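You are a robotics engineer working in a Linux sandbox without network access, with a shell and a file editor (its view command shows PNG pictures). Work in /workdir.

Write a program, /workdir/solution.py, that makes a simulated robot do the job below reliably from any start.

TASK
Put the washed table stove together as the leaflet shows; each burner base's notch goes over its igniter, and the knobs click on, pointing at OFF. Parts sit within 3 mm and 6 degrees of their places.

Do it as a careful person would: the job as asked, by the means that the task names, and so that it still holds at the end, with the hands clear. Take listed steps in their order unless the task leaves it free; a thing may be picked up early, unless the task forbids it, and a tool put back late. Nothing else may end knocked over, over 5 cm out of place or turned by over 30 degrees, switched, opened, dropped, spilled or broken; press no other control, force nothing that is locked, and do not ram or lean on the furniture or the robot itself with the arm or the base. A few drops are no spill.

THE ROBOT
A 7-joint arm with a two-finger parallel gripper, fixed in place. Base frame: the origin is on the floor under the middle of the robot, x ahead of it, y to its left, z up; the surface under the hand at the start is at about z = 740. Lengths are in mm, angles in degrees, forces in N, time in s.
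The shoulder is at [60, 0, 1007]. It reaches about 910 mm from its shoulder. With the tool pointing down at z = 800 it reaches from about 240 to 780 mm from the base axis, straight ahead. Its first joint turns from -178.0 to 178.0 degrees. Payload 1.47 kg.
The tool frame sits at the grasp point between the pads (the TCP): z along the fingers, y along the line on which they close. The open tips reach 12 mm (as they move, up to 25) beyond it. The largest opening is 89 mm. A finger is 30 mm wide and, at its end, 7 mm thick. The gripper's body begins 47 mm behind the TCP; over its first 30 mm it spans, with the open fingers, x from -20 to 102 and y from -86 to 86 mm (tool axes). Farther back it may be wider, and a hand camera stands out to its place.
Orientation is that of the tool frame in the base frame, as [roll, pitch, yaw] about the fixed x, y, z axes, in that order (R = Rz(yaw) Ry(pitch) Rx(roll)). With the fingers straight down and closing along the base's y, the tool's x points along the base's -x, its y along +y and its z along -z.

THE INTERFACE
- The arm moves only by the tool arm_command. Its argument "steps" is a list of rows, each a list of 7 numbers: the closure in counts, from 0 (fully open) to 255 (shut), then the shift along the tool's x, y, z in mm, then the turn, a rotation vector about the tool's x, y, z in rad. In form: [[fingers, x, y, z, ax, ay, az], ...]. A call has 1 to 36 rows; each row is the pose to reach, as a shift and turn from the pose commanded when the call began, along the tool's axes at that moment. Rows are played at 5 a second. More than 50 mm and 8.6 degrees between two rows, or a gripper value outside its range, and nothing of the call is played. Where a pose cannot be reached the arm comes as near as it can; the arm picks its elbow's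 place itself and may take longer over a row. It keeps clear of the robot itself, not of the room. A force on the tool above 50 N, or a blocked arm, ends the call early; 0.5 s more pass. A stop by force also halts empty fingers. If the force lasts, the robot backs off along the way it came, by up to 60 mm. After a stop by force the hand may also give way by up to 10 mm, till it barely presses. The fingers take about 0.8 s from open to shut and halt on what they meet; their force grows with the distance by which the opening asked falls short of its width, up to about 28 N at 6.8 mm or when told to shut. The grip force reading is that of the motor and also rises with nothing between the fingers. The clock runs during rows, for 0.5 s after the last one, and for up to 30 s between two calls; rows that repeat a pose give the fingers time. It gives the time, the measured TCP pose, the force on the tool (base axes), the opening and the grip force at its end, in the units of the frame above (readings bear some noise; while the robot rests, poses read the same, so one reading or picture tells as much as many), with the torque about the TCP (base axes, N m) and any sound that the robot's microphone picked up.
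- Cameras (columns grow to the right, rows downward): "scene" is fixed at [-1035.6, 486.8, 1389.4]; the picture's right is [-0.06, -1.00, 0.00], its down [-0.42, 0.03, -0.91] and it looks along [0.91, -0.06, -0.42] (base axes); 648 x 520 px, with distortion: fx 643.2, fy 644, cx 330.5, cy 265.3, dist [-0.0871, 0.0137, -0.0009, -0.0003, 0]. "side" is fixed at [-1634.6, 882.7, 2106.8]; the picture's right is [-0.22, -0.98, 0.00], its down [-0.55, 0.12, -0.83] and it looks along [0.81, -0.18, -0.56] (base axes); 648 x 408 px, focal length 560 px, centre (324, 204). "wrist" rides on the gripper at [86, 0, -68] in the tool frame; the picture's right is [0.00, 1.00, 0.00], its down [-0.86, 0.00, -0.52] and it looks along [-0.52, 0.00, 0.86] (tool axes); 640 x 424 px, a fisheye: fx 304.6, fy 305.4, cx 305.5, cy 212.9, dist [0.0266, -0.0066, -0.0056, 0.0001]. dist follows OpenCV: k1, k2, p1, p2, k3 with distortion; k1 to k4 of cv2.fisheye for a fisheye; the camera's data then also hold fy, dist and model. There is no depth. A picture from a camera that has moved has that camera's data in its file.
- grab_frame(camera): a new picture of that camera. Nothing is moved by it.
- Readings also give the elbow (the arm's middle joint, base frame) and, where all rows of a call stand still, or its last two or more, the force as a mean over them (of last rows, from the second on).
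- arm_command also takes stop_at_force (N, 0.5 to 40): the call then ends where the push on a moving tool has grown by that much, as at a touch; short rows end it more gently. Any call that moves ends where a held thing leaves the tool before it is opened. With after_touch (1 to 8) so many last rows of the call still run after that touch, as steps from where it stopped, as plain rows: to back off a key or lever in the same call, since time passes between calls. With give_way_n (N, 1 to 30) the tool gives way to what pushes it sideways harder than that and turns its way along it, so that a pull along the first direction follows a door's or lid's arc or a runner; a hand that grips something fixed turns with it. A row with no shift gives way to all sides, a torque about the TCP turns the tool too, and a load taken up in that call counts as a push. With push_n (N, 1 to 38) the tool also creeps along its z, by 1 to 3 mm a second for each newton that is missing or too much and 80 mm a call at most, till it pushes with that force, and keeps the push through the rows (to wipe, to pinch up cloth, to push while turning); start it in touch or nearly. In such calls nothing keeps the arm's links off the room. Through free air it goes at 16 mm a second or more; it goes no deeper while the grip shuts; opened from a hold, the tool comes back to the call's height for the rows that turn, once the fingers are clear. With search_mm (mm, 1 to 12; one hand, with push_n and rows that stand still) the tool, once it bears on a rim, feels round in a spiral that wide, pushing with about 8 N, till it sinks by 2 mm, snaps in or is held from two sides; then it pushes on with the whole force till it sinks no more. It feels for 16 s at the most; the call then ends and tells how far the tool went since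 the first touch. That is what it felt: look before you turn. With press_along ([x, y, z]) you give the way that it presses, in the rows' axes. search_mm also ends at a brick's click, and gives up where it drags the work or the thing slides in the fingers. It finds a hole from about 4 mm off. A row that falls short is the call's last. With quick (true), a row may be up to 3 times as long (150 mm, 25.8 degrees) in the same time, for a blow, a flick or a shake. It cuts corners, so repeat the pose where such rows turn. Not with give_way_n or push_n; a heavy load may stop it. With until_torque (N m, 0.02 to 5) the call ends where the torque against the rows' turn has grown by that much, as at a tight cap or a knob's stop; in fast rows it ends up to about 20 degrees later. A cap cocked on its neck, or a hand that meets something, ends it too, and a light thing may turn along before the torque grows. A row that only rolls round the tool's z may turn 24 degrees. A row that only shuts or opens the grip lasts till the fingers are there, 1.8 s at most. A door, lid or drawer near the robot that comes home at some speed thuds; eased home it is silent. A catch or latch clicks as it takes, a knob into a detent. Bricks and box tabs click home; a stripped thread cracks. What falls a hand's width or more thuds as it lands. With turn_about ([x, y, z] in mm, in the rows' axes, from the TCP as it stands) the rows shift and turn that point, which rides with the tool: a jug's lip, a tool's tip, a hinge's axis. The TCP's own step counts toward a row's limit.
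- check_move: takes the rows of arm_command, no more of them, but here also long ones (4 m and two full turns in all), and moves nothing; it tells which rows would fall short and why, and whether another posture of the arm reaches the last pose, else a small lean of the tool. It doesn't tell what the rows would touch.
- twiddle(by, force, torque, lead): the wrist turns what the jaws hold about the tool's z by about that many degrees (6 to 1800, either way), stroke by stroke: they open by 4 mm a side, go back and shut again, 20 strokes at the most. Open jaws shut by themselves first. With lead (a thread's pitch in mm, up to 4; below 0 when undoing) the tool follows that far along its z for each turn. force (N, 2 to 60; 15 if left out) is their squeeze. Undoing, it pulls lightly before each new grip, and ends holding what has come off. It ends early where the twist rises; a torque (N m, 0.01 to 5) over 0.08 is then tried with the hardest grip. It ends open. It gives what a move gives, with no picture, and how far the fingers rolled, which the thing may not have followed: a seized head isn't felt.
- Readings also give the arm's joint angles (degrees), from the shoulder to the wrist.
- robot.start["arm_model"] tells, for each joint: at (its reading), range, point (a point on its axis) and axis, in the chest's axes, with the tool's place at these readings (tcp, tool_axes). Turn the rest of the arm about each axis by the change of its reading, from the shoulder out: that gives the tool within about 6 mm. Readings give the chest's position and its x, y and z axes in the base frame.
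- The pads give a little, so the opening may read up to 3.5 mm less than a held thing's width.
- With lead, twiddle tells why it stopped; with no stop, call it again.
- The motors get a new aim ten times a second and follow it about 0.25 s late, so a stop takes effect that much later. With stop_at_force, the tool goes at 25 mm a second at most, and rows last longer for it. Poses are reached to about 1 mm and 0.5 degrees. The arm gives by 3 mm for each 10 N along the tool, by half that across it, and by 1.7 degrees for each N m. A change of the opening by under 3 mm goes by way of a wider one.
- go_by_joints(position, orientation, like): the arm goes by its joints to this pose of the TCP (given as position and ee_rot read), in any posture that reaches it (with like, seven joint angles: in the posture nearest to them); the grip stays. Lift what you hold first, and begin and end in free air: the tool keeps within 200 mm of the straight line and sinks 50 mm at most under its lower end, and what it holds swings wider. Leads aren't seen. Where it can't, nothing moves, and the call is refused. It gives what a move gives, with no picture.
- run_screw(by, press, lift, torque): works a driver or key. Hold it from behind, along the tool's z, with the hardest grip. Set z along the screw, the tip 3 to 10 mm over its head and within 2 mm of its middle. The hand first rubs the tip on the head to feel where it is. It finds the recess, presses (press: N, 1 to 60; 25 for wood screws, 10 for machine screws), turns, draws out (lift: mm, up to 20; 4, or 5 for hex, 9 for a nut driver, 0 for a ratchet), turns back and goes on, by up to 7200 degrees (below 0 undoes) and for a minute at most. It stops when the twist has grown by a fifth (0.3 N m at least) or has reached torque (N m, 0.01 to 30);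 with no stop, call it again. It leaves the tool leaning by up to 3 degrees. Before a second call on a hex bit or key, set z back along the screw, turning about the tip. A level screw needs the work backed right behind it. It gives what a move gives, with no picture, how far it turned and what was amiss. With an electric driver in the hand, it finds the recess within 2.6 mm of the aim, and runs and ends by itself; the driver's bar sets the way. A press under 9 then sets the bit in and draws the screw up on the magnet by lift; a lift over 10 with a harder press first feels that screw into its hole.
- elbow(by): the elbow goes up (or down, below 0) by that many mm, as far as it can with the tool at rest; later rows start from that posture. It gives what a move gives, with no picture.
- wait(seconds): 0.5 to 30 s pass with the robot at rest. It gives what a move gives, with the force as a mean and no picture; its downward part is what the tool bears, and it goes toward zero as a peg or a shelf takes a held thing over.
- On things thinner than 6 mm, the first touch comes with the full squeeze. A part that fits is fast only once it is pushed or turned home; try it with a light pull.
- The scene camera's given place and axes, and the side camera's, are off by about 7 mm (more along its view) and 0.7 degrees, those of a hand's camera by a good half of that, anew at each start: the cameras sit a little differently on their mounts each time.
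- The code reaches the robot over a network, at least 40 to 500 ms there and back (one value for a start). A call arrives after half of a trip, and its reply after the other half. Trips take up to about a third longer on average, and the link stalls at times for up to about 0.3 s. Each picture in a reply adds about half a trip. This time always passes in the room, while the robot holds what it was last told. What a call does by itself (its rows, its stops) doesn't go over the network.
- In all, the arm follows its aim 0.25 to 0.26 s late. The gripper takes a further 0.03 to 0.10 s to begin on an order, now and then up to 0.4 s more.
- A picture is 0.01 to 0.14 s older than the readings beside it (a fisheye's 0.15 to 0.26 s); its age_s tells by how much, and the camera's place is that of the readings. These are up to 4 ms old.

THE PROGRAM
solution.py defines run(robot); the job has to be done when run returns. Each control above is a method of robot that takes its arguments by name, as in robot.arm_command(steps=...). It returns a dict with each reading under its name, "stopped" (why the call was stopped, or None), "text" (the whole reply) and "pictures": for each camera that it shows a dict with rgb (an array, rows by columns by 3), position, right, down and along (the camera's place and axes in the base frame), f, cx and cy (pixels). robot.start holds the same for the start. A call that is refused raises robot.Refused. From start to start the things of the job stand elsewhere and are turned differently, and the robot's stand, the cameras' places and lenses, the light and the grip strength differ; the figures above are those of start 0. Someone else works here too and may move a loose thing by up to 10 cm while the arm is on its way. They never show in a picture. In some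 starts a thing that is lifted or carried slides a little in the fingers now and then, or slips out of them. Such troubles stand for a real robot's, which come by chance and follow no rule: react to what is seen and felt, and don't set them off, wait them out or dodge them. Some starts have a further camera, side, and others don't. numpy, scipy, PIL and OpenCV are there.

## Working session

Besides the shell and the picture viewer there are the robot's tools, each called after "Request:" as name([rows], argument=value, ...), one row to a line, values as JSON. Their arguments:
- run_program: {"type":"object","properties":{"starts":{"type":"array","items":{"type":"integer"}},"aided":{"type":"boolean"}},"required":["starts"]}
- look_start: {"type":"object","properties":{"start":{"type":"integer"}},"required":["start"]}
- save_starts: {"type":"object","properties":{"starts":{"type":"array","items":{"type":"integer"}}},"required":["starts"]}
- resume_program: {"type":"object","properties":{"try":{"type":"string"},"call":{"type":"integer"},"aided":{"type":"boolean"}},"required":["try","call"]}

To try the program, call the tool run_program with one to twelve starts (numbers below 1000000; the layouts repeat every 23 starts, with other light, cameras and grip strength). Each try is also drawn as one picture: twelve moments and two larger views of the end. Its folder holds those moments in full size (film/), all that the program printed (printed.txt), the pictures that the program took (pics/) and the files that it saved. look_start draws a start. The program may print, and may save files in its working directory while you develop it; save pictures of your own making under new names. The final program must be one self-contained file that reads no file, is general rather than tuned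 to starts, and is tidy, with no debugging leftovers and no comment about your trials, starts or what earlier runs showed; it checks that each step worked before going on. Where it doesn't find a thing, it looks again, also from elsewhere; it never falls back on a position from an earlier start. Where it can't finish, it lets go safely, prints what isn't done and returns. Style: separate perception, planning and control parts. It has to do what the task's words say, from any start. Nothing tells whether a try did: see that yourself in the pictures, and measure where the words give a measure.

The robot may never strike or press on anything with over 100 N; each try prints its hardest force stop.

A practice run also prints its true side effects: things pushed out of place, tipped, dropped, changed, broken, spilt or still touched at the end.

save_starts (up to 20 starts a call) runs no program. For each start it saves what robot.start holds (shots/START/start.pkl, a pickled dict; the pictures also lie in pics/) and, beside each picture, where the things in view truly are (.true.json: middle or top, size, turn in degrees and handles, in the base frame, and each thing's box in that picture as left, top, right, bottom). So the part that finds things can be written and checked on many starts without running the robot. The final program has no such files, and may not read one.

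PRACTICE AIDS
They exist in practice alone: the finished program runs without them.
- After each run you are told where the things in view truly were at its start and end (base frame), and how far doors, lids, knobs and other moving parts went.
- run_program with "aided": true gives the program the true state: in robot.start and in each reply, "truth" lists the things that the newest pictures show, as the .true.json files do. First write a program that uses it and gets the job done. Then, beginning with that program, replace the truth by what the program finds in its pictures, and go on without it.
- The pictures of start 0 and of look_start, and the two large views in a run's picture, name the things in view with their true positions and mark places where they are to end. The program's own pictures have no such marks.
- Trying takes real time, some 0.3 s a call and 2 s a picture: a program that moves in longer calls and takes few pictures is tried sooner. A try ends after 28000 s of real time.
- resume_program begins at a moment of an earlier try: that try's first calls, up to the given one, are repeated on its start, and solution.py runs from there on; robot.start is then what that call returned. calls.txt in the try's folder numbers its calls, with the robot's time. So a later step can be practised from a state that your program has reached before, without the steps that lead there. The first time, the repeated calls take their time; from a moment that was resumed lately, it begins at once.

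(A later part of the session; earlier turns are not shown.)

```bash
cd /workdir && cat src/e_job.py
```

```text
# ======================================================================================
# The job
# ======================================================================================

STEPS = [(kind, side) for kinds in ((PAN, PAN), (LARGE_BASE, SMALL_BASE), (LARGE_RING, SMALL_RING),
                                    (LARGE_CAP, SMALL_CAP), (GRATE, GRATE), (KNOB, KNOB))
         for side, kind in enumerate(kinds)]


def name_of(kind, side):
    return f"the {('left', 'right')[side]} {kind.name}"


@dataclass(eq=False)
class Hold:
    """A part in the fingers."""
    part: Part
    grasp: Grasp
    hand: np.ndarray    # the tool's pose in the part's frame, as last seen
    width: float        # the opening that was read on gripping it


class Job:
    SEARCH_HEIGHT = TABLE_GUESS + 345
    SURVEY = ((390, -90), (380, 130), (0, -170), (-380, 100), (-390, -90))
    WIDER_SURVEY = ((-300, -170), (-300, 0), (-330, 200), (-520, 120), (-520, -120), (-130, -190), (130, -190),
                    (300, -170), (520, -120), (520, 120), (330, 200), (300, 0), (0, 130))
    ATTEMPTS = 10

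    def __init__(self, robot):
        self.arm = Arm(robot)
        self.scene = self.planner = self.hold = None
        self.missed = []    # poses at which the part that is wanted next was not got

    # ---- getting about -----------------------------------------------------------------

    def look(self):
        view = self.arm.look()
        view.scene = self.scene
        return view

    def go_clear_to(self, goal, opening=None):
        arm, hold = self.arm, self.hold
        load = (hold.part, inverse(hold.hand)) if hold else None
        waypoints = self.planner.route(arm.aim, goal, max(arm.opening, opening or 0), load)
        if waypoints is None:
            raise Trouble("no clear way was found")
        if opening:
            arm.set_opening(opening)
        arm.follow(waypoints, rest=2)

    def unroll(self):
        """Brings the arm back to its usual posture; rolled over, its first joint is soon at its end."""
        arm = self.arm
        upright, outer = self.planner.perches(arm.reach.azimuth(arm.aim[:3, 3]))
        with suppress(Trouble):
            self.go_clear_to(upright)
        if arm.tool[2, 3] > upright[2, 3] - 40:
            with suppress(Trouble):
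                arm.swing_to(outer)
        log(' UNROLL', arm.reading["joint angles"]) #DBG

    def travel(self, goal, opening=None):
        if self.arm.roll > 90 and not self.hold:
            self.unroll()
        self.go_clear_to(goal, opening)
        self.arm.lift_elbow()

    def look_from(self, pose):
        """The view from a pose, or None if there is no such pose or no getting there."""
        if pose is None:
            return None
        try:
            self.travel(pose, FULL_OPENING)
        except Trouble:
            log(' NOVIEW', __import__('sys').exc_info()[1]) #DBG
            self.back_off()
            return None
        return self.look()

    def look_down_on(self, target, distance, yaw=None, aslant=False):
        return self.look_from(self.planner.overhead(target, distance, yaw, aslant))

    def back_off(self):
        """Draws the empty hand back if it is close to something."""
        arm = self.arm
        if Room(self.scene).gap(arm.aim, FULL_OPENING) < 12 or arm.aim[2, 3] < self.scene.top + 20:
            with suppress(Trouble):
                arm.follow([backed(arm.aim, 30)], step=10)

    # ---- the stove ---------------------------------------------------------------------

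    def find_stove(self):
        """Looks round from high above the table until the stove is seen."""
        arm = self.arm
        first = float(np.clip(arm.reach.azimuth(arm.tool[:3, 3]), -50, 50))
        if arm.tool[2, 3] < self.SEARCH_HEIGHT - 20:
            with suppress(Trouble):
                arm.follow([moved_to(arm.tool, (*arm.tool[:2, 3], self.SEARCH_HEIGHT))])
        for distance, lean, azimuths in ((450, 10, (-50, -25, 0, 25, 50)), (530, 10, (-80, -40, 0, 40, 80)),
                                         (380, 0, (-60, -30, 0, 30, 60))):
            for azimuth in sorted(azimuths, key=lambda a: abs(a - first)):
                point = arm.reach.shoulder + distance * radial(azimuth)
                with suppress(Trouble):
                    arm.swing_to(tool_pose((*point[:2], self.SEARCH_HEIGHT), azimuth, lean))
                stove = find_bare_stove(arm.look())
                if stove is not None:
                    return stove
        raise Stuck("the stove was not found")

    def measure_stove(self):
        """Places the stove and corrects the camera's mount; gives the views that did it, or none."""
        scene, views = self.scene, []
        for x, turn, lean, distance in ((0, 0, 18, 250), (-30, 115, 0, 215), (-20, 60, -22, 205),
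                                        (20, -60, -22, 205), (30, -115, 0, 215), (0, -60, 25, 220)):
            choices = [(scene.back + turn + more, lean * less, 8) for less in (1, 0.6, 0) for more in (0, 20, -20)]
            views.append(self.look_from(self.planner.viewpoint(scene.at(x, -50), distance, choices)))
        views = [view for view in views if view]
        if len(views) < 3:
            return []
        self.arm.match_readings(views)
        fit = calibrate(scene.stove, views)
        scene.stove, scene.white = fit.pose, white_balance(fit.pose, views)
        log('stove', scene.stove[:3, 3], scene.back, fit.support) #DBG
        return views if fit.support > 0.5 else []

    def check_stove(self):
        """Makes sure that the stove still stands where it did, or follows it; tells whether it has moved."""
        scene = self.scene
        for distance, turn, aslant in ((210, 0, True), (240, 0, False), (300, 45, True)):
            view = self.look_down_on(scene.at(0, -90), distance, scene.back + turn, aslant)
            pose = find_stove_again(scene, view) if view else None
            if pose is not None:
                moved = max(apart(pose @ shift(x), scene.stove @ shift(x)) for x in BURNER_X) > 1.8
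                if moved:
                    scene.move_stove(pose)
                return moved
        raise Trouble("the stove was not seen where it stood")

    # ---- finding the next part ---------------------------------------------------------

    def note_parts(self, found, wanted=None, closer=False):
        """Adds to the loose parts. Those of the wanted kind oust older ones, as do closer sightings of the same."""
        def ousts(new, old):
            return overlap(old, new) and (new.kind is wanted or closer and new.kind is old.kind)

        scene = self.scene
        scene.forget_loose(lambda old: any(ousts(new, old) for new in found))
        scene.parts = [part for part in scene.parts if part.side is not None] + distinct(scene.loose + found)

    def survey(self, spot, distance, wanted=None, aslant=False):
        """Notes the parts that lie on the table round a spot of the stove's frame; gives the view."""
        view = self.look_down_on(self.scene.at(*spot, -STOVE_HEIGHT), distance, aslant=aslant)
        if view:
            self.note_parts(parts_on_table(self.scene, view), wanted)
        return view

    def search_round(self, kind, point):
        """Looks for a part that is not where it was, round that place."""
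        scene = self.scene
        out = self.arm.reach.azimuth(point)
        for distance, yaw, aslant in ((290, out, False), (270, out + 90, True), (270, out - 90, True)):
            view = self.look_down_on(point, distance, yaw, aslant)
            if view:
                found = parts_on_table(scene, view, point, 150 + kind.radius)
                if scene.over_stove(point, 40):
                    found += parts_on_stove(scene, view, kind)
                self.note_parts(found, kind)
                log(' round', [(p.kind.name, round(p.support, 2), dev_err(p)) for p in found if p.kind is kind]) #DBG
                if any(part.kind is kind for part in found):
                    return

    def search_everywhere(self, kind, side):
        """Looks over the table and the stove, at one more spot each time that it is asked to go on."""
        scene = self.scene
        log(' EVERYWHERE') #DBG
        for aslant, spots in itertools.product((False, True), (self.SURVEY, self.WIDER_SURVEY)):
            for spot in sorted(spots, key=lambda spot: -np.sign(spot[0] * BURNER_X[side])):
                self.survey(spot, 280, kind, aslant)
                yield True
            for x in BURNER_X:
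                view = self.look_down_on(scene.at(x, -30), 230, scene.back + (45 if spots is self.SURVEY else -45), aslant)
                self.note_parts(parts_on_stove(scene, view, kind) if view else [], kind)
                yield True

    def confirm(self, part, seat):
        """Looks at a part from close by and notes its neighbours; gives the view that bears it out, or None."""
        scene, kind = self.scene, part.kind
        grasp = self.planner.grasp(part, seat)
        yaw = tilt_and_yaw(part.pose @ grasp.hand @ TOOL_DOWN)[1] if grasp else None
        for aslant in (False, True):
            view = self.look_down_on(part.middle, 130 + 0.8 * kind.radius, yaw, aslant)
            seen = refit(part, view, scene.white) if view else None
            if seen is None or not scene.could_be_loose(seen):
                continue
            others = [other for other in parts_on_table(scene, view, seen.middle, 110 + kind.radius) if other.support > 0.6]
            log(' first', dev_err(seen), seen.support) #DBG
            if seen.support < 0.75 and any(overlap(other, seen) and other.support > seen.support + 0.15 for other in others):
                continue
            part.pose, part.support = seen.pose, seen.support
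            scene.parts.remove(part)
            self.note_parts(others, closer=True)
            scene.forget_loose(lambda other: overlap(other, part))
            scene.forget_loose(lambda other: scene.over_stove(other.middle) and scene.is_dubious(other))
            scene.parts.append(part)
            scene.boards = board_points(scene, [view], part.middle)
            return view
        scene.parts.remove(part)
        return None

    def misses(self, part):
        return sum(apart(part.pose, pose) < 15 for pose in self.missed)

    def locate(self, kind, side):
        """The loose part of this kind, of two the one on the burner's side, and a close view that shows it."""
        scene = self.scene
        seat, search = place_of(scene, kind, side), self.search_everywhere(kind, side)

        def is_twin(part):
            return scene.still_loose(kind) > 1 and scene.side_of(part.middle) != side

        def rank(part):
            return max(self.misses(part), 1) + scene.is_dubious(part) + 1.5 * is_twin(part), apart(part.pose, seat)

        while len(self.missed) < 25:
            known = [part for part in scene.loose if part.kind is kind]
            part = min(known, key=rank, default=None)
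            # A place that has failed twice may hold a mere likeness, so the search goes on first.
            if (part is None or self.misses(part) == 2 or is_twin(part) and len(known) == 1) and next(search, False):
                continue
            if part is None:
                break
            view = self.confirm(part, seat)
            self.missed.append(part.pose)
            if view:
                return part, view
            log(' gone', dev_err(part)) #DBG
            if self.misses(part) < 3:
                self.search_round(kind, part.middle)
        raise Stuck(f"{name_of(kind, side)} was not found")

    # ---- taking it ---------------------------------------------------------------------

    def approach(self, part, side, first):
        """Brings the open fingers over the part and gives the grasp, once a second view bears it out."""
        scene, planner = self.scene, self.planner
        part.pose = fit_resting(scene, part, [first]).pose
        views = [first]
        for _ in range(3):
            planned, grasp = part.pose, planner.grasp(part, seat_of(scene, part.kind, side))
            if grasp is None:
                scene.forget_loose(lambda other: other.support < 0.8 and apart(other.pose, part.pose) < 100)
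                self.search_round(part.kind, part.middle)
                raise Trouble("no grasp is in reach and clear")
            self.travel(backed(planned @ grasp.hand, planner.APPROACH), grasp.opening)
            views.append(self.look())
            fit = fit_resting(scene, part, views)
            log(' second', dev_err(Part(part.kind, fit.pose)), fit.support, fit.seen, 'z', fit.pose[2, 3] - scene.table, 'cost', grasp.cost, grasp.play, 'wind', self.arm.reach.wind(planned @ grasp.hand)) #DBG
            if fit.support < 0.45:
                raise Trouble("it is no longer where it was")
            part.pose = fit.pose
            change = inverse(planned) @ part.pose
            if np.linalg.norm(change[:3, 3]) < 2.5 and np.linalg.norm(turn_vector(change)) < 4:
                break
        return grasp

    def take(self, part, grasp):
        arm = self.arm
        goal = part.pose @ grasp.hand
        self.planner.tried.append(goal)
        arm.follow([backed(goal, self.planner.APPROACH), backed(goal, 26)], step=12, rest=0)
        if arm.probe(goal, 5, 3.5) and (inverse(goal) @ arm.tool)[2, 3] < -2.5:
            raise Trouble("the fingers met something")
        arm.grip(0)
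        log(' shut', arm.opening, (inverse(goal) @ arm.tool)[:3, 3], arm.force) #DBG
        if abs(arm.opening - grasp.width) > 3.2:
            arm.grip(max(grasp.opening, arm.opening + 6))
            raise Trouble("the fingers did not close on it")
        view = self.look()
        self.hold = Hold(part, grasp, hand_after_closing(part.kind, view, inverse(part.pose) @ view.tool), arm.opening)
        arm.follow([raised(arm.aim, part.kind.lead_in + 12)], step=8, rest=0)
        self.check_hold()

    def is_holding(self):
        return self.hold is not None and self.arm.opening > 1.2 and abs(self.arm.opening - self.hold.width) < 3

    def check_hold(self):
        if not self.is_holding():
            raise Trouble("it has slipped out")

    def review_hold(self):
        self.check_hold()
        self.hold.hand = hand_after_carrying(self.hold.part.kind, self.look(), self.hold.hand)

    # ---- setting it down ---------------------------------------------------------------

    def height_over(self, seat):
        self.check_hold()
        return (inverse(seat) @ self.arm.tool @ inverse(self.hold.hand))[2, 3]

    def ease_in(self, seat):
        """Works a part that has stopped on a rim down onto its seat; tells whether it got there."""
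        arm = self.arm
        # A pan that lies on a rim tilts in the fingers, so only its miss to the side tells of that.
        miss = seat[:3, 3] - (arm.tool @ inverse(self.hold.hand))[:3, 3]
        if self.hold.part.kind is PAN and np.linalg.norm(miss[:2]) > 1.5:
            arm.probe(shift(*(0.7 * miss[:2]), 0.3) @ arm.aim, 5, 0.6)
            arm.wiggle_in(1.2, 3)
        for radius in (1.5, 1.5, 2.5):
            if self.height_over(seat) > 1.4:
                arm.wiggle_in(radius, 3)
                log(' wiggled', (inverse(seat) @ arm.tool @ inverse(self.hold.hand))[:3, 3]) #DBG
        if self.height_over(seat) > 2.2:
            arm.feel_in(4, 9)
        return self.height_over(seat) < 2.2

    def click_on(self, seat, snaps):
        """Pushes a knob onto its stem; it is on if it has clicked, or if it resists a light pull."""
        arm = self.arm
        if self.height_over(seat) > 3:
            arm.wiggle_in(1.2, 3)
            log(' wiggled', (inverse(seat) @ arm.tool @ inverse(self.hold.hand))[:3, 3], dev_sound(arm)) #DBG
        if arm.snaps == snaps:
            arm.feel_in(3.5, 18)
        if arm.snaps > snaps:
            return True
        return self.height_over(seat) < 2.2 and arm.probe(raised(arm.aim, 5), 5, 0.5)

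    def lower_onto(self, seat):
        """Lowers the held part by touch; tells whether it is home."""
        arm, kind = self.arm, self.hold.part.kind
        goal, snaps = seat @ self.hold.hand, arm.snaps
        arm.follow([raised(goal, kind.lead_in + 4)], step=8, rest=0)
        arm.probe(raised(goal, -3), 3, 1.1)
        log(' down', (inverse(seat) @ arm.tool @ inverse(self.hold.hand))[:3, 3], arm.force, dev_sound(arm)) #DBG
        return self.click_on(seat, snaps) if kind is KNOB else self.ease_in(seat)

    def centre(self, place):
        """Slides a seated part, and with it those below, to the middle of the play that they have."""
        arm = self.arm
        off = place[:3, 3] - (arm.aim @ inverse(self.hold.hand))[:3, 3]
        if np.linalg.norm(off[:2]) > 0.7:
            arm.probe(shift(off[0], off[1], 0.3) @ arm.aim, 6, 0.6)
            log(' centred', off) #DBG

    def let_go(self):
        arm, hold = self.arm, self.hold
        hold.part.pose = arm.tool @ inverse(hold.hand)
        self.hold = None
        arm.grip(hold.grasp.opening)
        arm.follow([backed(arm.aim, self.planner.APPROACH)], step=10, rest=2)

    def set_down(self, side):
        """Carries the held part to its seat and leaves it there; tells whether it was felt to be home."""
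        arm, scene, hold = self.arm, self.scene, self.hold
        kind = hold.part.kind
        seat = self.planner.landing(kind, seat_of(scene, kind, side), hold.grasp, hold.grasp.hand, Room(scene, hold.part))[1]
        if seat is None:
            raise Trouble("there is no room to set it down")
        hover = kind.lead_in + 15
        self.travel(raised(seat @ hold.hand, hover))
        for again in (True, True, False):
            self.review_hold()
            home = self.lower_onto(seat)
            if home or not again:
                break
            arm.follow([raised(arm.aim, hover - self.height_over(seat))], step=5, rest=2)
        if home and kind.family in ("base", "ring", "cap"):
            self.centre(place_of(scene, kind, side))
        self.let_go()
        return home

    # ---- checking ----------------------------------------------------------------------

    def inspect(self, part, side, views):
        """Views a part that should be in its place, from more sides if need be; tells whether it is."""
        kind, place = part.kind, place_of(self.scene, part.kind, side)
        yaw = tilt_and_yaw(self.arm.aim @ TOOL_DOWN)[1]
        more = (self.look_down_on(part.middle, 125 + 0.8 * kind.radius, yaw + turn, aslant)
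                for turn, aslant in ((0, False), (60, True), (-60, True), (120, True), (-120, False)))
        good = []
        for view in itertools.chain(views, more):
            if view and fit_placed(part, place, [view]).support > 0.55:
                good.append(view)
                if len(good) >= 2:
                    fit = fit_placed(part, place, good)
                    part.pose = fit.pose
                    log(' check', is_seated(kind, fit.pose, place), (inverse(place) @ fit.pose)[:3, 3], tilt_of(fit.pose), wrap(tilt_and_yaw(inverse(place) @ fit.pose)[1], kind.period or 1e-3), fit.support, dev_err(Part(kind, fit.pose))) #DBG
                    if is_seated(kind, fit.pose, place):
                        return True
                    if len(good) >= 3:
                        break
        return False

    def audit(self):
        """Looks over the parts that lie on top; those that are out of place count as loose again."""
        scene = self.scene
        for side in (0, 1):
            stack = [scene.fitted(family, side) for family in ("cap", "ring", "base", "pan")]
            for part in filter(None, (next(filter(None, stack), None), scene.fitted("grate", side))):
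                log('-- audit', part.kind.name, side) #DBG
                if not self.inspect(part, side, []):
                    print(f"On looking again, {name_of(part.kind, side)} is not in its place.")
                    part.side = None

    # ---- getting out of trouble --------------------------------------------------------

    def put_back(self):
        """Sets the held part down where it came from, or else on whatever is below it."""
        arm, hold = self.arm, self.hold
        origin = hold.part.pose @ hold.hand
        try:
            if apart(arm.aim, origin) > 6:
                arm.follow([raised(arm.aim, 20)], step=8)
                self.travel(raised(origin, 30))
            arm.probe(raised(origin, -3), 4, 2)
        except Trouble:
            with suppress(Trouble):
                arm.probe(raised(arm.aim, self.scene.table - (arm.aim @ inverse(hold.hand))[2, 3]), 4, 3)
        self.let_go()

    def seek_fallen(self):
        """Looks for a part that has slipped out, below the hand and back where it was taken."""
        arm, hold = self.arm, self.hold
        here, origin = arm.tool @ inverse(hold.hand), hold.part.pose
        log(' lost at', apply(inverse(self.scene.stove), here[:3, 3]), 'from', apply(inverse(self.scene.stove), origin[:3, 3])) #DBG
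        self.hold = None
        arm.grip(hold.grasp.opening)
        self.back_off()
        self.scene.parts.remove(hold.part)
        for pose in [here, origin] if apart(here, origin) > 80 else [origin]:
            self.search_round(hold.part.kind, np.r_[pose[:2, 3], self.scene.table + 20])

    def free_hand(self):
        """Leaves the hand empty and clear of things."""
        with suppress(Trouble):
            if self.hold:
                self.arm.grip(0)
                if self.is_holding():
                    self.put_back()
                else:
                    self.seek_fallen()
        self.back_off()

    def withdraw(self):
        arm = self.arm
        self.free_hand()
        point = self.scene.at(0, -40, 170)
        try:
            self.travel(tool_pose(point, arm.reach.azimuth(point) + np.clip(arm.reach.wind(arm.aim), -90, 90)), FULL_OPENING)
        except Trouble:
            with suppress(Trouble):
                arm.follow([raised(arm.aim, max(0.0, point[2] - arm.aim[2, 3]))])

    # ---- the steps ---------------------------------------------------------------------

    def begin(self):
        for _ in range(3):
            self.scene = Scene(self.find_stove())
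            self.planner = Planner(self.arm.reach, self.scene)
            views = self.measure_stove()
            if views:
                views += filter(None, [self.survey(spot, 330) for spot in self.SURVEY])
                self.scene.leaflet = find_leaflet(self.scene, views)
                return
        raise Stuck("the stove could not be measured")

    def put(self, kind, side):
        part, view = self.locate(kind, side)
        self.take(part, self.approach(part, side, view))
        self.missed.clear()
        home = self.set_down(side)
        seated = self.inspect(part, side, [self.look()])
        # A knob that has clicked is fast, and must not be pulled off for another try.
        done = home if kind is KNOB else seated
        if done:
            part.side = side
        # A pan sits as flat beside its burner as round it, so there the stove is checked as well.
        if (kind is PAN or not seated) and self.check_stove():
            self.audit()
        if not done:
            raise Trouble("it is not seated")

    def steps_left(self):
        return [(kind, side) for kind, side in STEPS if not (self.scene and self.scene.fitted(kind.family, side))]

    def assemble(self):
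        attempts = Counter()
        while self.steps_left():
            step = self.steps_left()[0]
            attempts[step] += 1
            if attempts[step] > self.ATTEMPTS:
                raise Stuck(f"{name_of(*step)} could not be put in place")
            log('==', step[0].name, step[1], self.arm.reading['time_s'], len(self.scene.parts)) #DBG
            try:
                self.put(*step)
                if not self.steps_left():
                    self.check_stove()
                    self.audit()
            except Trouble as trouble:
                print(f"Trouble with {name_of(*step)}: {trouble}.")
                log(' TROUBLE', trouble) #DBG
                self.free_hand()


def run(robot):
    job = Job(robot)
    try:
        job.begin()
        job.assemble()
    except Stuck as reason:
        print(f"Giving up: {reason}.")
    if job.scene:
        job.withdraw()
    left = job.steps_left()
    print("Not done: " + ", ".join(name_of(*step) for step in left) + "." if left else "The stove is put together.")
```

```bash
cd /workdir && sed -n 1,400p src/b_percept.py
```

```text
# ======================================================================================
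# Perception: pictures, outlines and their fit
# ======================================================================================

# An edge's tone is the change of red, green and blue that is expected across it, outward.
ANY_TONE = (0.0, 0.0, 0.0)
OFF_STUD = (0.0, 0.0, 1.4)
OFF_BRASS = (-1.0, 0.0, 1.0)
OFF_DARK = (0.2, 0.8, 0.7)
OFF_LIGHT = (-0.6, -0.6, -0.5)


class View:
    """A picture of the wrist camera, with the tool's pose as the camera's place gives it and as it was read.

    `mount` is the correction of the camera's place, which all views share."""

    def __init__(self, picture, tool, reading, opening, mount):
        self.image = np.asarray(picture["rgb"], np.float32)
        u, _, v = np.linalg.svd(np.array([picture[k] for k in ("right", "down", "along")], float).T)
        self.given = shift(*picture["position"])
        self.given[:3, :3] = u @ v
        self.focal = np.array([picture["f"], picture.get("fy", picture["f"])], float)
        self.centre = np.array([picture["cx"], picture["cy"]], float)
        self.dist = np.array(picture.get("dist", np.zeros(4)), float)[:4]
        self.tool, self.reading, self.opening, self.mount = tool, reading, opening, mount
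        self.clear = self._clear_of_fingers()
        self.scene = None

    @property
    def camera(self):
        return self.given @ self.mount

    @property
    def eye(self):
        return self.camera[:3, 3]

    def _bend(self, angle):
        a2, k = angle * angle, self.dist
        return angle * (1 + a2 * (k[0] + a2 * (k[1] + a2 * (k[2] + a2 * k[3]))))

    def project(self, points):
        camera = self.camera
        local = (points - camera[:3, 3]) @ camera[:3, :3]
        off = np.hypot(local[..., 0], local[..., 1]) + 1e-9
        scale = self._bend(np.minimum(np.arctan2(off, local[..., 2]), 1.4)) / off
        return local[..., :2] * scale[..., None] * self.focal + self.centre

    def on_plane(self, pixels, z):
        """The points at the height z that these pixels show."""
        flat = (np.asarray(pixels, float) - self.centre) / self.focal
        angles = np.linspace(0, 1.4, 200)
        angle = np.interp(np.linalg.norm(flat, axis=-1), self._bend(angles), angles)[..., None]
        rays = np.concatenate([unit(flat) * np.sin(angle), np.cos(angle)], -1) @ self.camera[:3, :3].T
        return self.eye + rays * (z - self.eye[2]) / np.minimum(rays[..., 2:], -0.05)

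    def _clear_of_fingers(self):
        mask = np.zeros(self.image.shape[:2], np.uint8)
        cv2.circle(mask, tuple(int(c) for c in self.centre), int(1.02 * self.focal[0]), 1, -1)
        mask[int(self.centre[1] + 0.6 * self.focal[1]):] = 0
        for box in finger_boxes(self.opening):
            hull = cv2.convexHull(self.project(apply(self.tool, box_corners(box))).round().astype(np.int32))
            cv2.fillConvexPoly(mask, hull, 0)
        return cv2.erode(mask, np.ones((7, 7), np.uint8), borderValue=0)

    def colours(self, pixels, image=None, smooth=cv2.INTER_LINEAR):
        where = np.ascontiguousarray(pixels.reshape(-1, pixels.shape[-2], 2), np.float32)
        image = self.image if image is None else image
        return cv2.remap(image, where, None, smooth).reshape(pixels.shape[:-1] + image.shape[2:])

    def shows(self, pixels):
        return self.colours(pixels, self.clear, cv2.INTER_NEAREST) > 0

    def mm_per_pixel(self, point):
        return float(np.linalg.norm(point - self.eye) / self.focal[0])


def edges(points, along, outward, tone, across=0.0):
    """Rows of edge samples: the point, the edge's direction, the way out, the tone, and for
    the side of a wire or a stripe how far it is across to the other side."""
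    columns = [np.broadcast_to(part, points.shape) for part in (points, along, outward, tone)]
    return np.hstack(columns + [np.full((len(points), 1), across)])


def circle(radius, z, tone, count=48, hole=False, gap=0.0):
    out = radial(np.linspace(gap, 360 - gap, count, endpoint=gap > 0))
    return edges(out * radius + z * Z, np.cross(Z, out), -out if hole else out, tone)


def facing(samples, eye):
    """For each sample, the tangent of the angle by which the eye stands out over its side."""
    sight = eye - samples[:, :3]
    return (sight[:, :2] * samples[:, 6:8]).sum(1) / np.maximum(sight[:, 2], 1.0)


def drum(radius, foot, top, fillet, eye, tone, count=48, foot_fillet=0.0):
    """The silhouette of an upright cylinder with rounded edges."""
    samples = circle(radius, top, tone, count)
    slope = facing(samples, eye)
    angle, far = np.arctan(np.abs(slope)), slope <= 0
    inward = np.where(far, fillet, foot_fillet) * (1 - np.cos(angle))
    z = np.where(far, top - fillet * (1 - np.sin(angle)), foot + foot_fillet * (1 - np.sin(angle)))
    samples[:, :3] = samples[:, 6:9] * (radius - inward)[:, None] + Z * z[:, None]
    return samples


def line(start, end, outward, tone, count):
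    start, end = np.array(start, float), np.array(end, float)
    steps = ((np.arange(count) + 0.5) / count)[:, None]
    return edges(start + (end - start) * steps, unit(end - start), outward, tone)


def wire(start, end, eye, count):
    axis = line(start, end, Z, OFF_DARK, count + 2)[1:-1]
    side = unit(np.cross(axis[:, 3:6], eye - axis[:, :3]))
    return np.vstack([edges(axis[:, :3] + way * WIRE, axis[:, 3:6], way, OFF_DARK, 2 * WIRE) for way in (side, -side)])


def placed(samples, pose):
    turned = (samples[:, :9].reshape(-1, 3, 3) @ pose[:3, :3].T).reshape(-1, 9)
    turned[:, :3] += pose[:3, 3]
    return np.hstack([turned, samples[:, 9:]])


def pan_outline(kind, eye):
    outer = circle(kind.radius, kind.height, ANY_TONE)
    inner = circle(kind.radius - 2.2, kind.height + 0.2, ANY_TONE, hole=True)
    return np.vstack([circle(kind.bore, 2.1, ANY_TONE, 64, hole=True), outer, inner])


def base_outline(kind, eye):
    inner, outer = kind.radius - NOTCH_DEPTH, kind.radius - 1
    parts = [circle(kind.radius, BASE_BODY, ANY_TONE, 56, gap=14),
             circle(kind.bore, kind.height - 0.3, ANY_TONE, 32, hole=True),
             line((inner, -2.5, BASE_BODY), (inner, 2.5, BASE_BODY), X, ANY_TONE, 4)]
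    for side in (-1, 1):
        y = side * NOTCH_HALF
        parts.append(line((inner + 1, y, BASE_BODY), (outer, y, BASE_BODY), -side * Y, ANY_TONE, 7))
    return np.vstack(parts)


def ring_outline(kind, eye):
    outer = circle(kind.radius, kind.height - 0.4, OFF_BRASS)
    inner = circle(kind.bore, kind.height - 0.4, OFF_BRASS, 40, hole=True)
    for samples in (outer, inner):
        samples[facing(samples, eye) > 0.05, 9:12] = ANY_TONE
    foot = circle(kind.radius, 0.7, OFF_BRASS)
    return np.vstack([outer, inner, foot[facing(foot, eye) > 0.25]])


def cap_outline(kind, eye):
    rim = drum(kind.radius, CAP_SPIGOT, kind.height - 0.1, 1.5, eye, OFF_DARK, 72, 1.5)
    rim[facing(rim, eye) > 0.2, 9:12] = ANY_TONE
    return rim


def knob_outline(kind, eye):
    skirt = drum(kind.radius, 0.4, KNOB_SKIRT, 0.5, eye, OFF_DARK, 64)
    sight = eye - skirt[:, :3]
    hidden = np.zeros(len(skirt), bool)
    for z in np.linspace(KNOB_SKIRT, kind.height, 6):
        crossing = skirt[:, :3] + sight * ((z - skirt[:, 2]) / np.maximum(sight[:, 2], 1.0))[:, None]
        hidden |= (np.abs(crossing[:, :2]) < np.add(KNOB_BAR, 1.2)).all(1)
    top = KNOB_STRIPE
    return np.vstack([skirt[~hidden],
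                      line((2, 1.55, top), (14, 1.55, top), Y, OFF_LIGHT, 10),
                      line((2, -1.55, top), (14, -1.55, top), -Y, OFF_LIGHT, 10),
                      line((1, -0.8, top), (1, 0.8, top), -X, OFF_LIGHT, 3),
                      line((15, -0.8, top), (15, 0.8, top), X, OFF_LIGHT, 3)])


def grate_outline(kind, eye):
    return np.vstack([wire(a, b, eye, count) for (a, b), count in zip(GRATE_WIRES, itertools.cycle((12, 0, 0, 6)))
                      if count])


OUTLINES = {"pan": pan_outline, "base": base_outline, "ring": ring_outline, "cap": cap_outline,
            "knob": knob_outline, "grate": grate_outline}


def outline_of(kind):
    return lambda eye: OUTLINES[kind.family](kind, eye)


def burner_outline(side, eye):
    at = shift(BURNER_X[side])
    eye = eye - at[:3, 3]
    jet = drum(JET_RADII[side], 5.2, 19.3, 1.5, eye, OFF_STUD, 32)
    pedestal = drum(26.55, 0.4, 4.6, 1.2, eye, ANY_TONE, 32)
    return placed(np.vstack([jet, pedestal]), at)


def stem_outline(side, eye):
    at = shift(BURNER_X[side], STEM_Y)
    eye = eye - at[:3, 3]
    collar = drum(7.4, 0.0, 3.2, 0.8, eye, ANY_TONE, 16)
    return placed(np.vstack([drum(2.8, 3.0, 12.8, 0.8, eye, OFF_STUD, 16), collar[facing(collar, eye) > -0.15]]), at)


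def bare_stove_outline(eye):
    return np.vstack([outline(side, eye) for side in (0, 1) for outline in (burner_outline, stem_outline)])


def stove_marks(scene):
    """The outline of what shows where the stove stands, now that parts cover some of it."""
    def marks(side, eye):
        if scene.fitted("knob", side):
            at = shift(BURNER_X[side], STEM_Y, KNOB.seat) @ spin(Z * 90)
            yield placed(knob_outline(KNOB, apply(inverse(at), eye)), at)
        else:
            yield stem_outline(side, eye)
        if not scene.fitted("base", side):
            yield burner_outline(side, eye)

    return lambda eye: np.vstack([samples for side in (0, 1) for samples in marks(side, eye)])


def match_edges(view, samples, reach):
    """Looks for each sample's edge along its normal in the picture, up to `reach` pixels off.

    Gives the pixel offsets, how these change as the points move, and which were seen and found."""
    points = samples[:, :3]
    pixels = view.project(points)
    slopes = np.stack([view.project(points + 0.1 * axis) - pixels for axis in (X, Y, Z)], -1) / 0.1
    tangents = unit(np.einsum("nij,nj->ni", slopes, samples[:, 3:6]))
    normals = tangents[:, ::-1] * (-1, 1)
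    gains = np.einsum("ni,nij->nj", normals, slopes)
    signs = np.where((gains * samples[:, 6:9]).sum(1) < 0, -1.0, 1.0)[:, None]
    normals, gains = normals * signs, gains * signs

    steps = np.arange(-reach - 1.25, reach + 1.26, 0.25)
    tones, paired = samples[:, 9:12], samples[:, 12] > 0

    def change_at(middles):
        track = middles[:, None] + normals[:, None] * steps[:, None]
        profile = sum(view.colours(track + tangents[:, None] * along, smooth=cv2.INTER_CUBIC)
                      for along in (-0.8, 0, 0.8)) / 3
        return profile[:, 6:] - profile[:, :-6]

    change = change_at(pixels)
    strength = np.where(tones.any(1)[:, None], np.einsum("nsc,nc->ns", change, tones), np.linalg.norm(change, axis=2))
    if paired.any():
        opposite = -np.einsum("nsc,nc->ns", change_at(view.project(points - samples[:, 6:9] * samples[:, 12:])), tones)
        opposite = cv2.dilate(np.maximum(opposite, 0), np.ones((1, 5), np.uint8))
        strength[paired] = np.sqrt(np.maximum(strength, 0) * opposite)[paired]
    before, here, after = strength[:, :-2], strength[:, 1:-1], strength[:, 2:]
    steps = steps[4:-4]
    peaks = (here >= before) & (here > after) & (here > 9)
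    merit = np.sqrt(np.maximum(here, 0)) * peaks * np.exp(-0.7 * (steps / reach) ** 2)
    rows, best = np.arange(len(points)), merit.argmax(1)
    a, b, c = before[rows, best], here[rows, best], after[rows, best]
    offsets = steps[best] + 0.25 * np.clip(0.5 * (a - c) / np.minimum(a - 2 * b + c, -1e-6), -1, 1)
    seen = view.shows(pixels)
    if view.scene:
        seen &= ~view.scene.hides(points, view.eye)
    return offsets, gains, seen, seen & (merit[rows, best] > 0)


def twist_rows(points, gains, frame):
    """How the offsets change with a shift along, and a turn about, the axes of a frame."""
    return np.hstack([gains @ frame[:3, :3], np.radians(np.cross(points - frame[:3, 3], gains) @ frame[:3, :3])])


def twist(vector):
    return shift(*vector[:3]) @ spin(vector[3:])


@dataclass
class Fit:
    pose: np.ndarray
    support: float      # share of the outline in sight that lies on edges, in the worst view
    seen: float         # share of the outline that is in sight, in the best view


EDGE_NOISE, VIEW_PLAY = 0.7, 0.15
COARSE, FINE = (7, 5, 3.5, 2.5, 1.8, 1.5), (3, 2, 1.5, 1.5)


def fit_outline(outline, start, views, spread, reaches=COARSE, frame=None, mount_spread=None):
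    """Fits a pose to the edges in some views, each of which may be a little off by itself.

    `spread` tells how far the pose may be from `start`, as a shift along and a turn about the
    axes of `frame`. With `mount_spread` the camera's mount is corrected in the same fit."""
    frame = start if frame is None else frame
    inside = inverse(frame) @ start
    spread = np.r_[spread, mount_spread or np.ones(6), np.full(3 * len(views), VIEW_PLAY)]
    state = np.zeros(len(spread))
    pose, mount = start, views[0].mount.copy()

    def measure(index, reach):
        view, there = views[index], shift(*state[12 + 3 * index:15 + 3 * index]) @ pose
        samples = placed(outline(apply(inverse(there), view.eye)), there)
        return (samples[:, :3],) + match_edges(view, samples, reach)

    for reach in reaches:
        rows, targets = [], []
        for index, view in enumerate(views):
            points, offsets, gains, _, found = measure(index, reach)
            block = np.zeros((len(points), len(spread)))
            block[:, :6] = twist_rows(points, gains, frame @ shift(*state[:3]))
            block[:, 12 + 3 * index:15 + 3 * index] = gains
            if mount_spread:
                block[:, 6:12] = -twist_rows(points, gains, view.camera)
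            rows.append(block[found])
            targets.append(offsets[found])
        rows, targets = np.vstack(rows), np.concatenate(targets)
        step = np.zeros(len(spread))
        for scale in (0.7 * reach, 0.45 * reach, 0.3 * reach, 0.3 * reach):
            weights = 1 / (1 + ((targets - rows @ step) / scale) ** 2) ** 1.5 / max(EDGE_NOISE, 0.4 * reach) ** 2
            step = np.linalg.solve(rows.T @ (rows * weights[:, None]) + np.diag(spread ** -2),
                                   rows.T @ (weights * targets) - state / spread ** 2)
        state += step
        pose = frame @ twist(state[:6]) @ inside
        if mount_spread:
            views[0].mount[:] = mount @ twist(state[6:12])

    supports, shares = [], []
    for index in range(len(views)):
        _, offsets, _, seen, found = measure(index, 1.5)
        shares.append(seen.mean())
        if seen.sum() >= 12:
            supports.append((found & (np.abs(offsets) < 1.0)).sum() / seen.sum())
    return Fit(pose, min(supports, default=0.0), max(shares))


# ======================================================================================
# Perception: finding the stove and the leaflet
# ======================================================================================


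def brassiness(colours, white=(1.0, 1.0, 1.0)):
    red, green, blue = np.moveaxis(colours / white, -1, 0)
    return (np.minimum(red, 1.5 * green) - blue) / (red + 12)


def brass_spots(view):
    """The pixels at the middle of small patches that are much yellower than what is round them."""
    yellow = cv2.GaussianBlur(brassiness(view.image).astype(np.float32), (0, 0), 0.7)
    peaks = cv2.morphologyEx(yellow, cv2.MORPH_TOPHAT, np.ones((45, 45), np.uint8))
    _, _, stats, middles = cv2.connectedComponentsWithStats(((peaks > 0.22) & (view.clear > 0)).astype(np.uint8))
    return middles[1:][stats[1:, cv2.CC_STAT_AREA] >= 4]


def stove_guesses(view, top):
    """Poses that put both jets and at least one knob stem on brass spots, the best first."""
    spots = brass_spots(view)
    jets, stems = view.on_plane(spots, top + 14), view.on_plane(spots, top + 8)
    guesses = []
    for i, j in itertools.permutations(range(len(spots)), 2):
        span = jets[j] - jets[i]
        if abs(np.linalg.norm(span) / (BURNER_X[1] - BURNER_X[0]) - 1) < 0.1:
            pose = level_pose((jets[i] + jets[j]) / 2 - 14 * Z, bearing(span))
            misses = [np.linalg.norm(stems - apply(pose, (x, STEM_Y, 8)), axis=1).min() for x in BURNER_X]
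            if min(misses) < 15:
                guesses.append((np.minimum(misses, 20).sum(), pose))
    return [pose for _, pose in sorted(guesses, key=lambda guess: guess[0])]


def find_bare_stove(view):
    guesses = stove_guesses(view, TABLE_GUESS + STOVE_HEIGHT)[:6]
    fits = [fit_outline(bare_stove_outline, pose, [view], (8, 8, 12, 0.5, 0.5, 4), FINE) for pose in guesses]
    fits = [fit for fit in fits if fit.support > 0.6 and fit.seen > 0.7]
    return max(fits, key=lambda fit: fit.support).pose if fits else None


def find_stove_again(scene, view):
    """The stove where it was, or else where a pair of knob stems nearby shows it; or None."""
    guesses = [scene.stove]
    for a, b in itertools.permutations(view.on_plane(brass_spots(view), scene.top + 8), 2):
        if abs(np.linalg.norm(b - a) - (BURNER_X[1] - BURNER_X[0])) < 5:
            guesses.append(level_pose((a + b) / 2 - 8 * Z, bearing(b - a)) @ shift(y=-STEM_Y))
    for guess in guesses:
        if apart(guess, scene.stove) < 110 and abs(wrap(bearing(guess[:3, 1]) - scene.back)) < 45:
            fit = fit_outline(stove_marks(scene), guess, [view], (4, 4, 0.02, 0.02, 0.02, 2), (4,) + FINE)
            log(' marks', (inverse(scene.stove) @ fit.pose)[:3, 3], wrap(bearing(fit.pose[:3, 1]) - scene.back), fit.support, fit.seen) #DBG
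            if fit.support > 0.55 and fit.seen > 0.7:
                return fit.pose
    return None


def calibrate(stove, views):
    """Corrects the camera's mount from several views of the bare stove, and gives the stove's fit."""
    mount = views[0].mount
    stove = level_pose(stove[:3, 3], bearing(stove[:3, 0]))
    studs = np.array([(x, y, z) for x in BURNER_X for y, z in ((0, 12), (STEM_Y, 8))])
    spots = [brass_spots(view) for view in views]
    spread = np.array((10, 10, 10, 0.02, 0.02, 3, 5, 5, 5, 0.7, 0.7, 0.7))
    state, start, start_mount = np.zeros(12), stove, mount.copy()
    for reach in (20, 12, 6, 3, 2):
        rows, targets = [np.diag(1 / spread)], [-state / spread]
        points = apply(stove, studs)
        for view, found in zip(views, spots):
            if len(found):
                pixels = view.project(points)
                slopes = np.stack([view.project(points + axis) - pixels for axis in (X, Y, Z)], -1)
                misses = found[np.linalg.norm(found - pixels[:, None], axis=2).argmin(1)] - pixels
                weights = view.shows(pixels) / (1 + (misses ** 2).sum(1) / reach ** 2)
                for k in (0, 1):
                    block = np.hstack([twist_rows(points, slopes[:, k], stove),
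```

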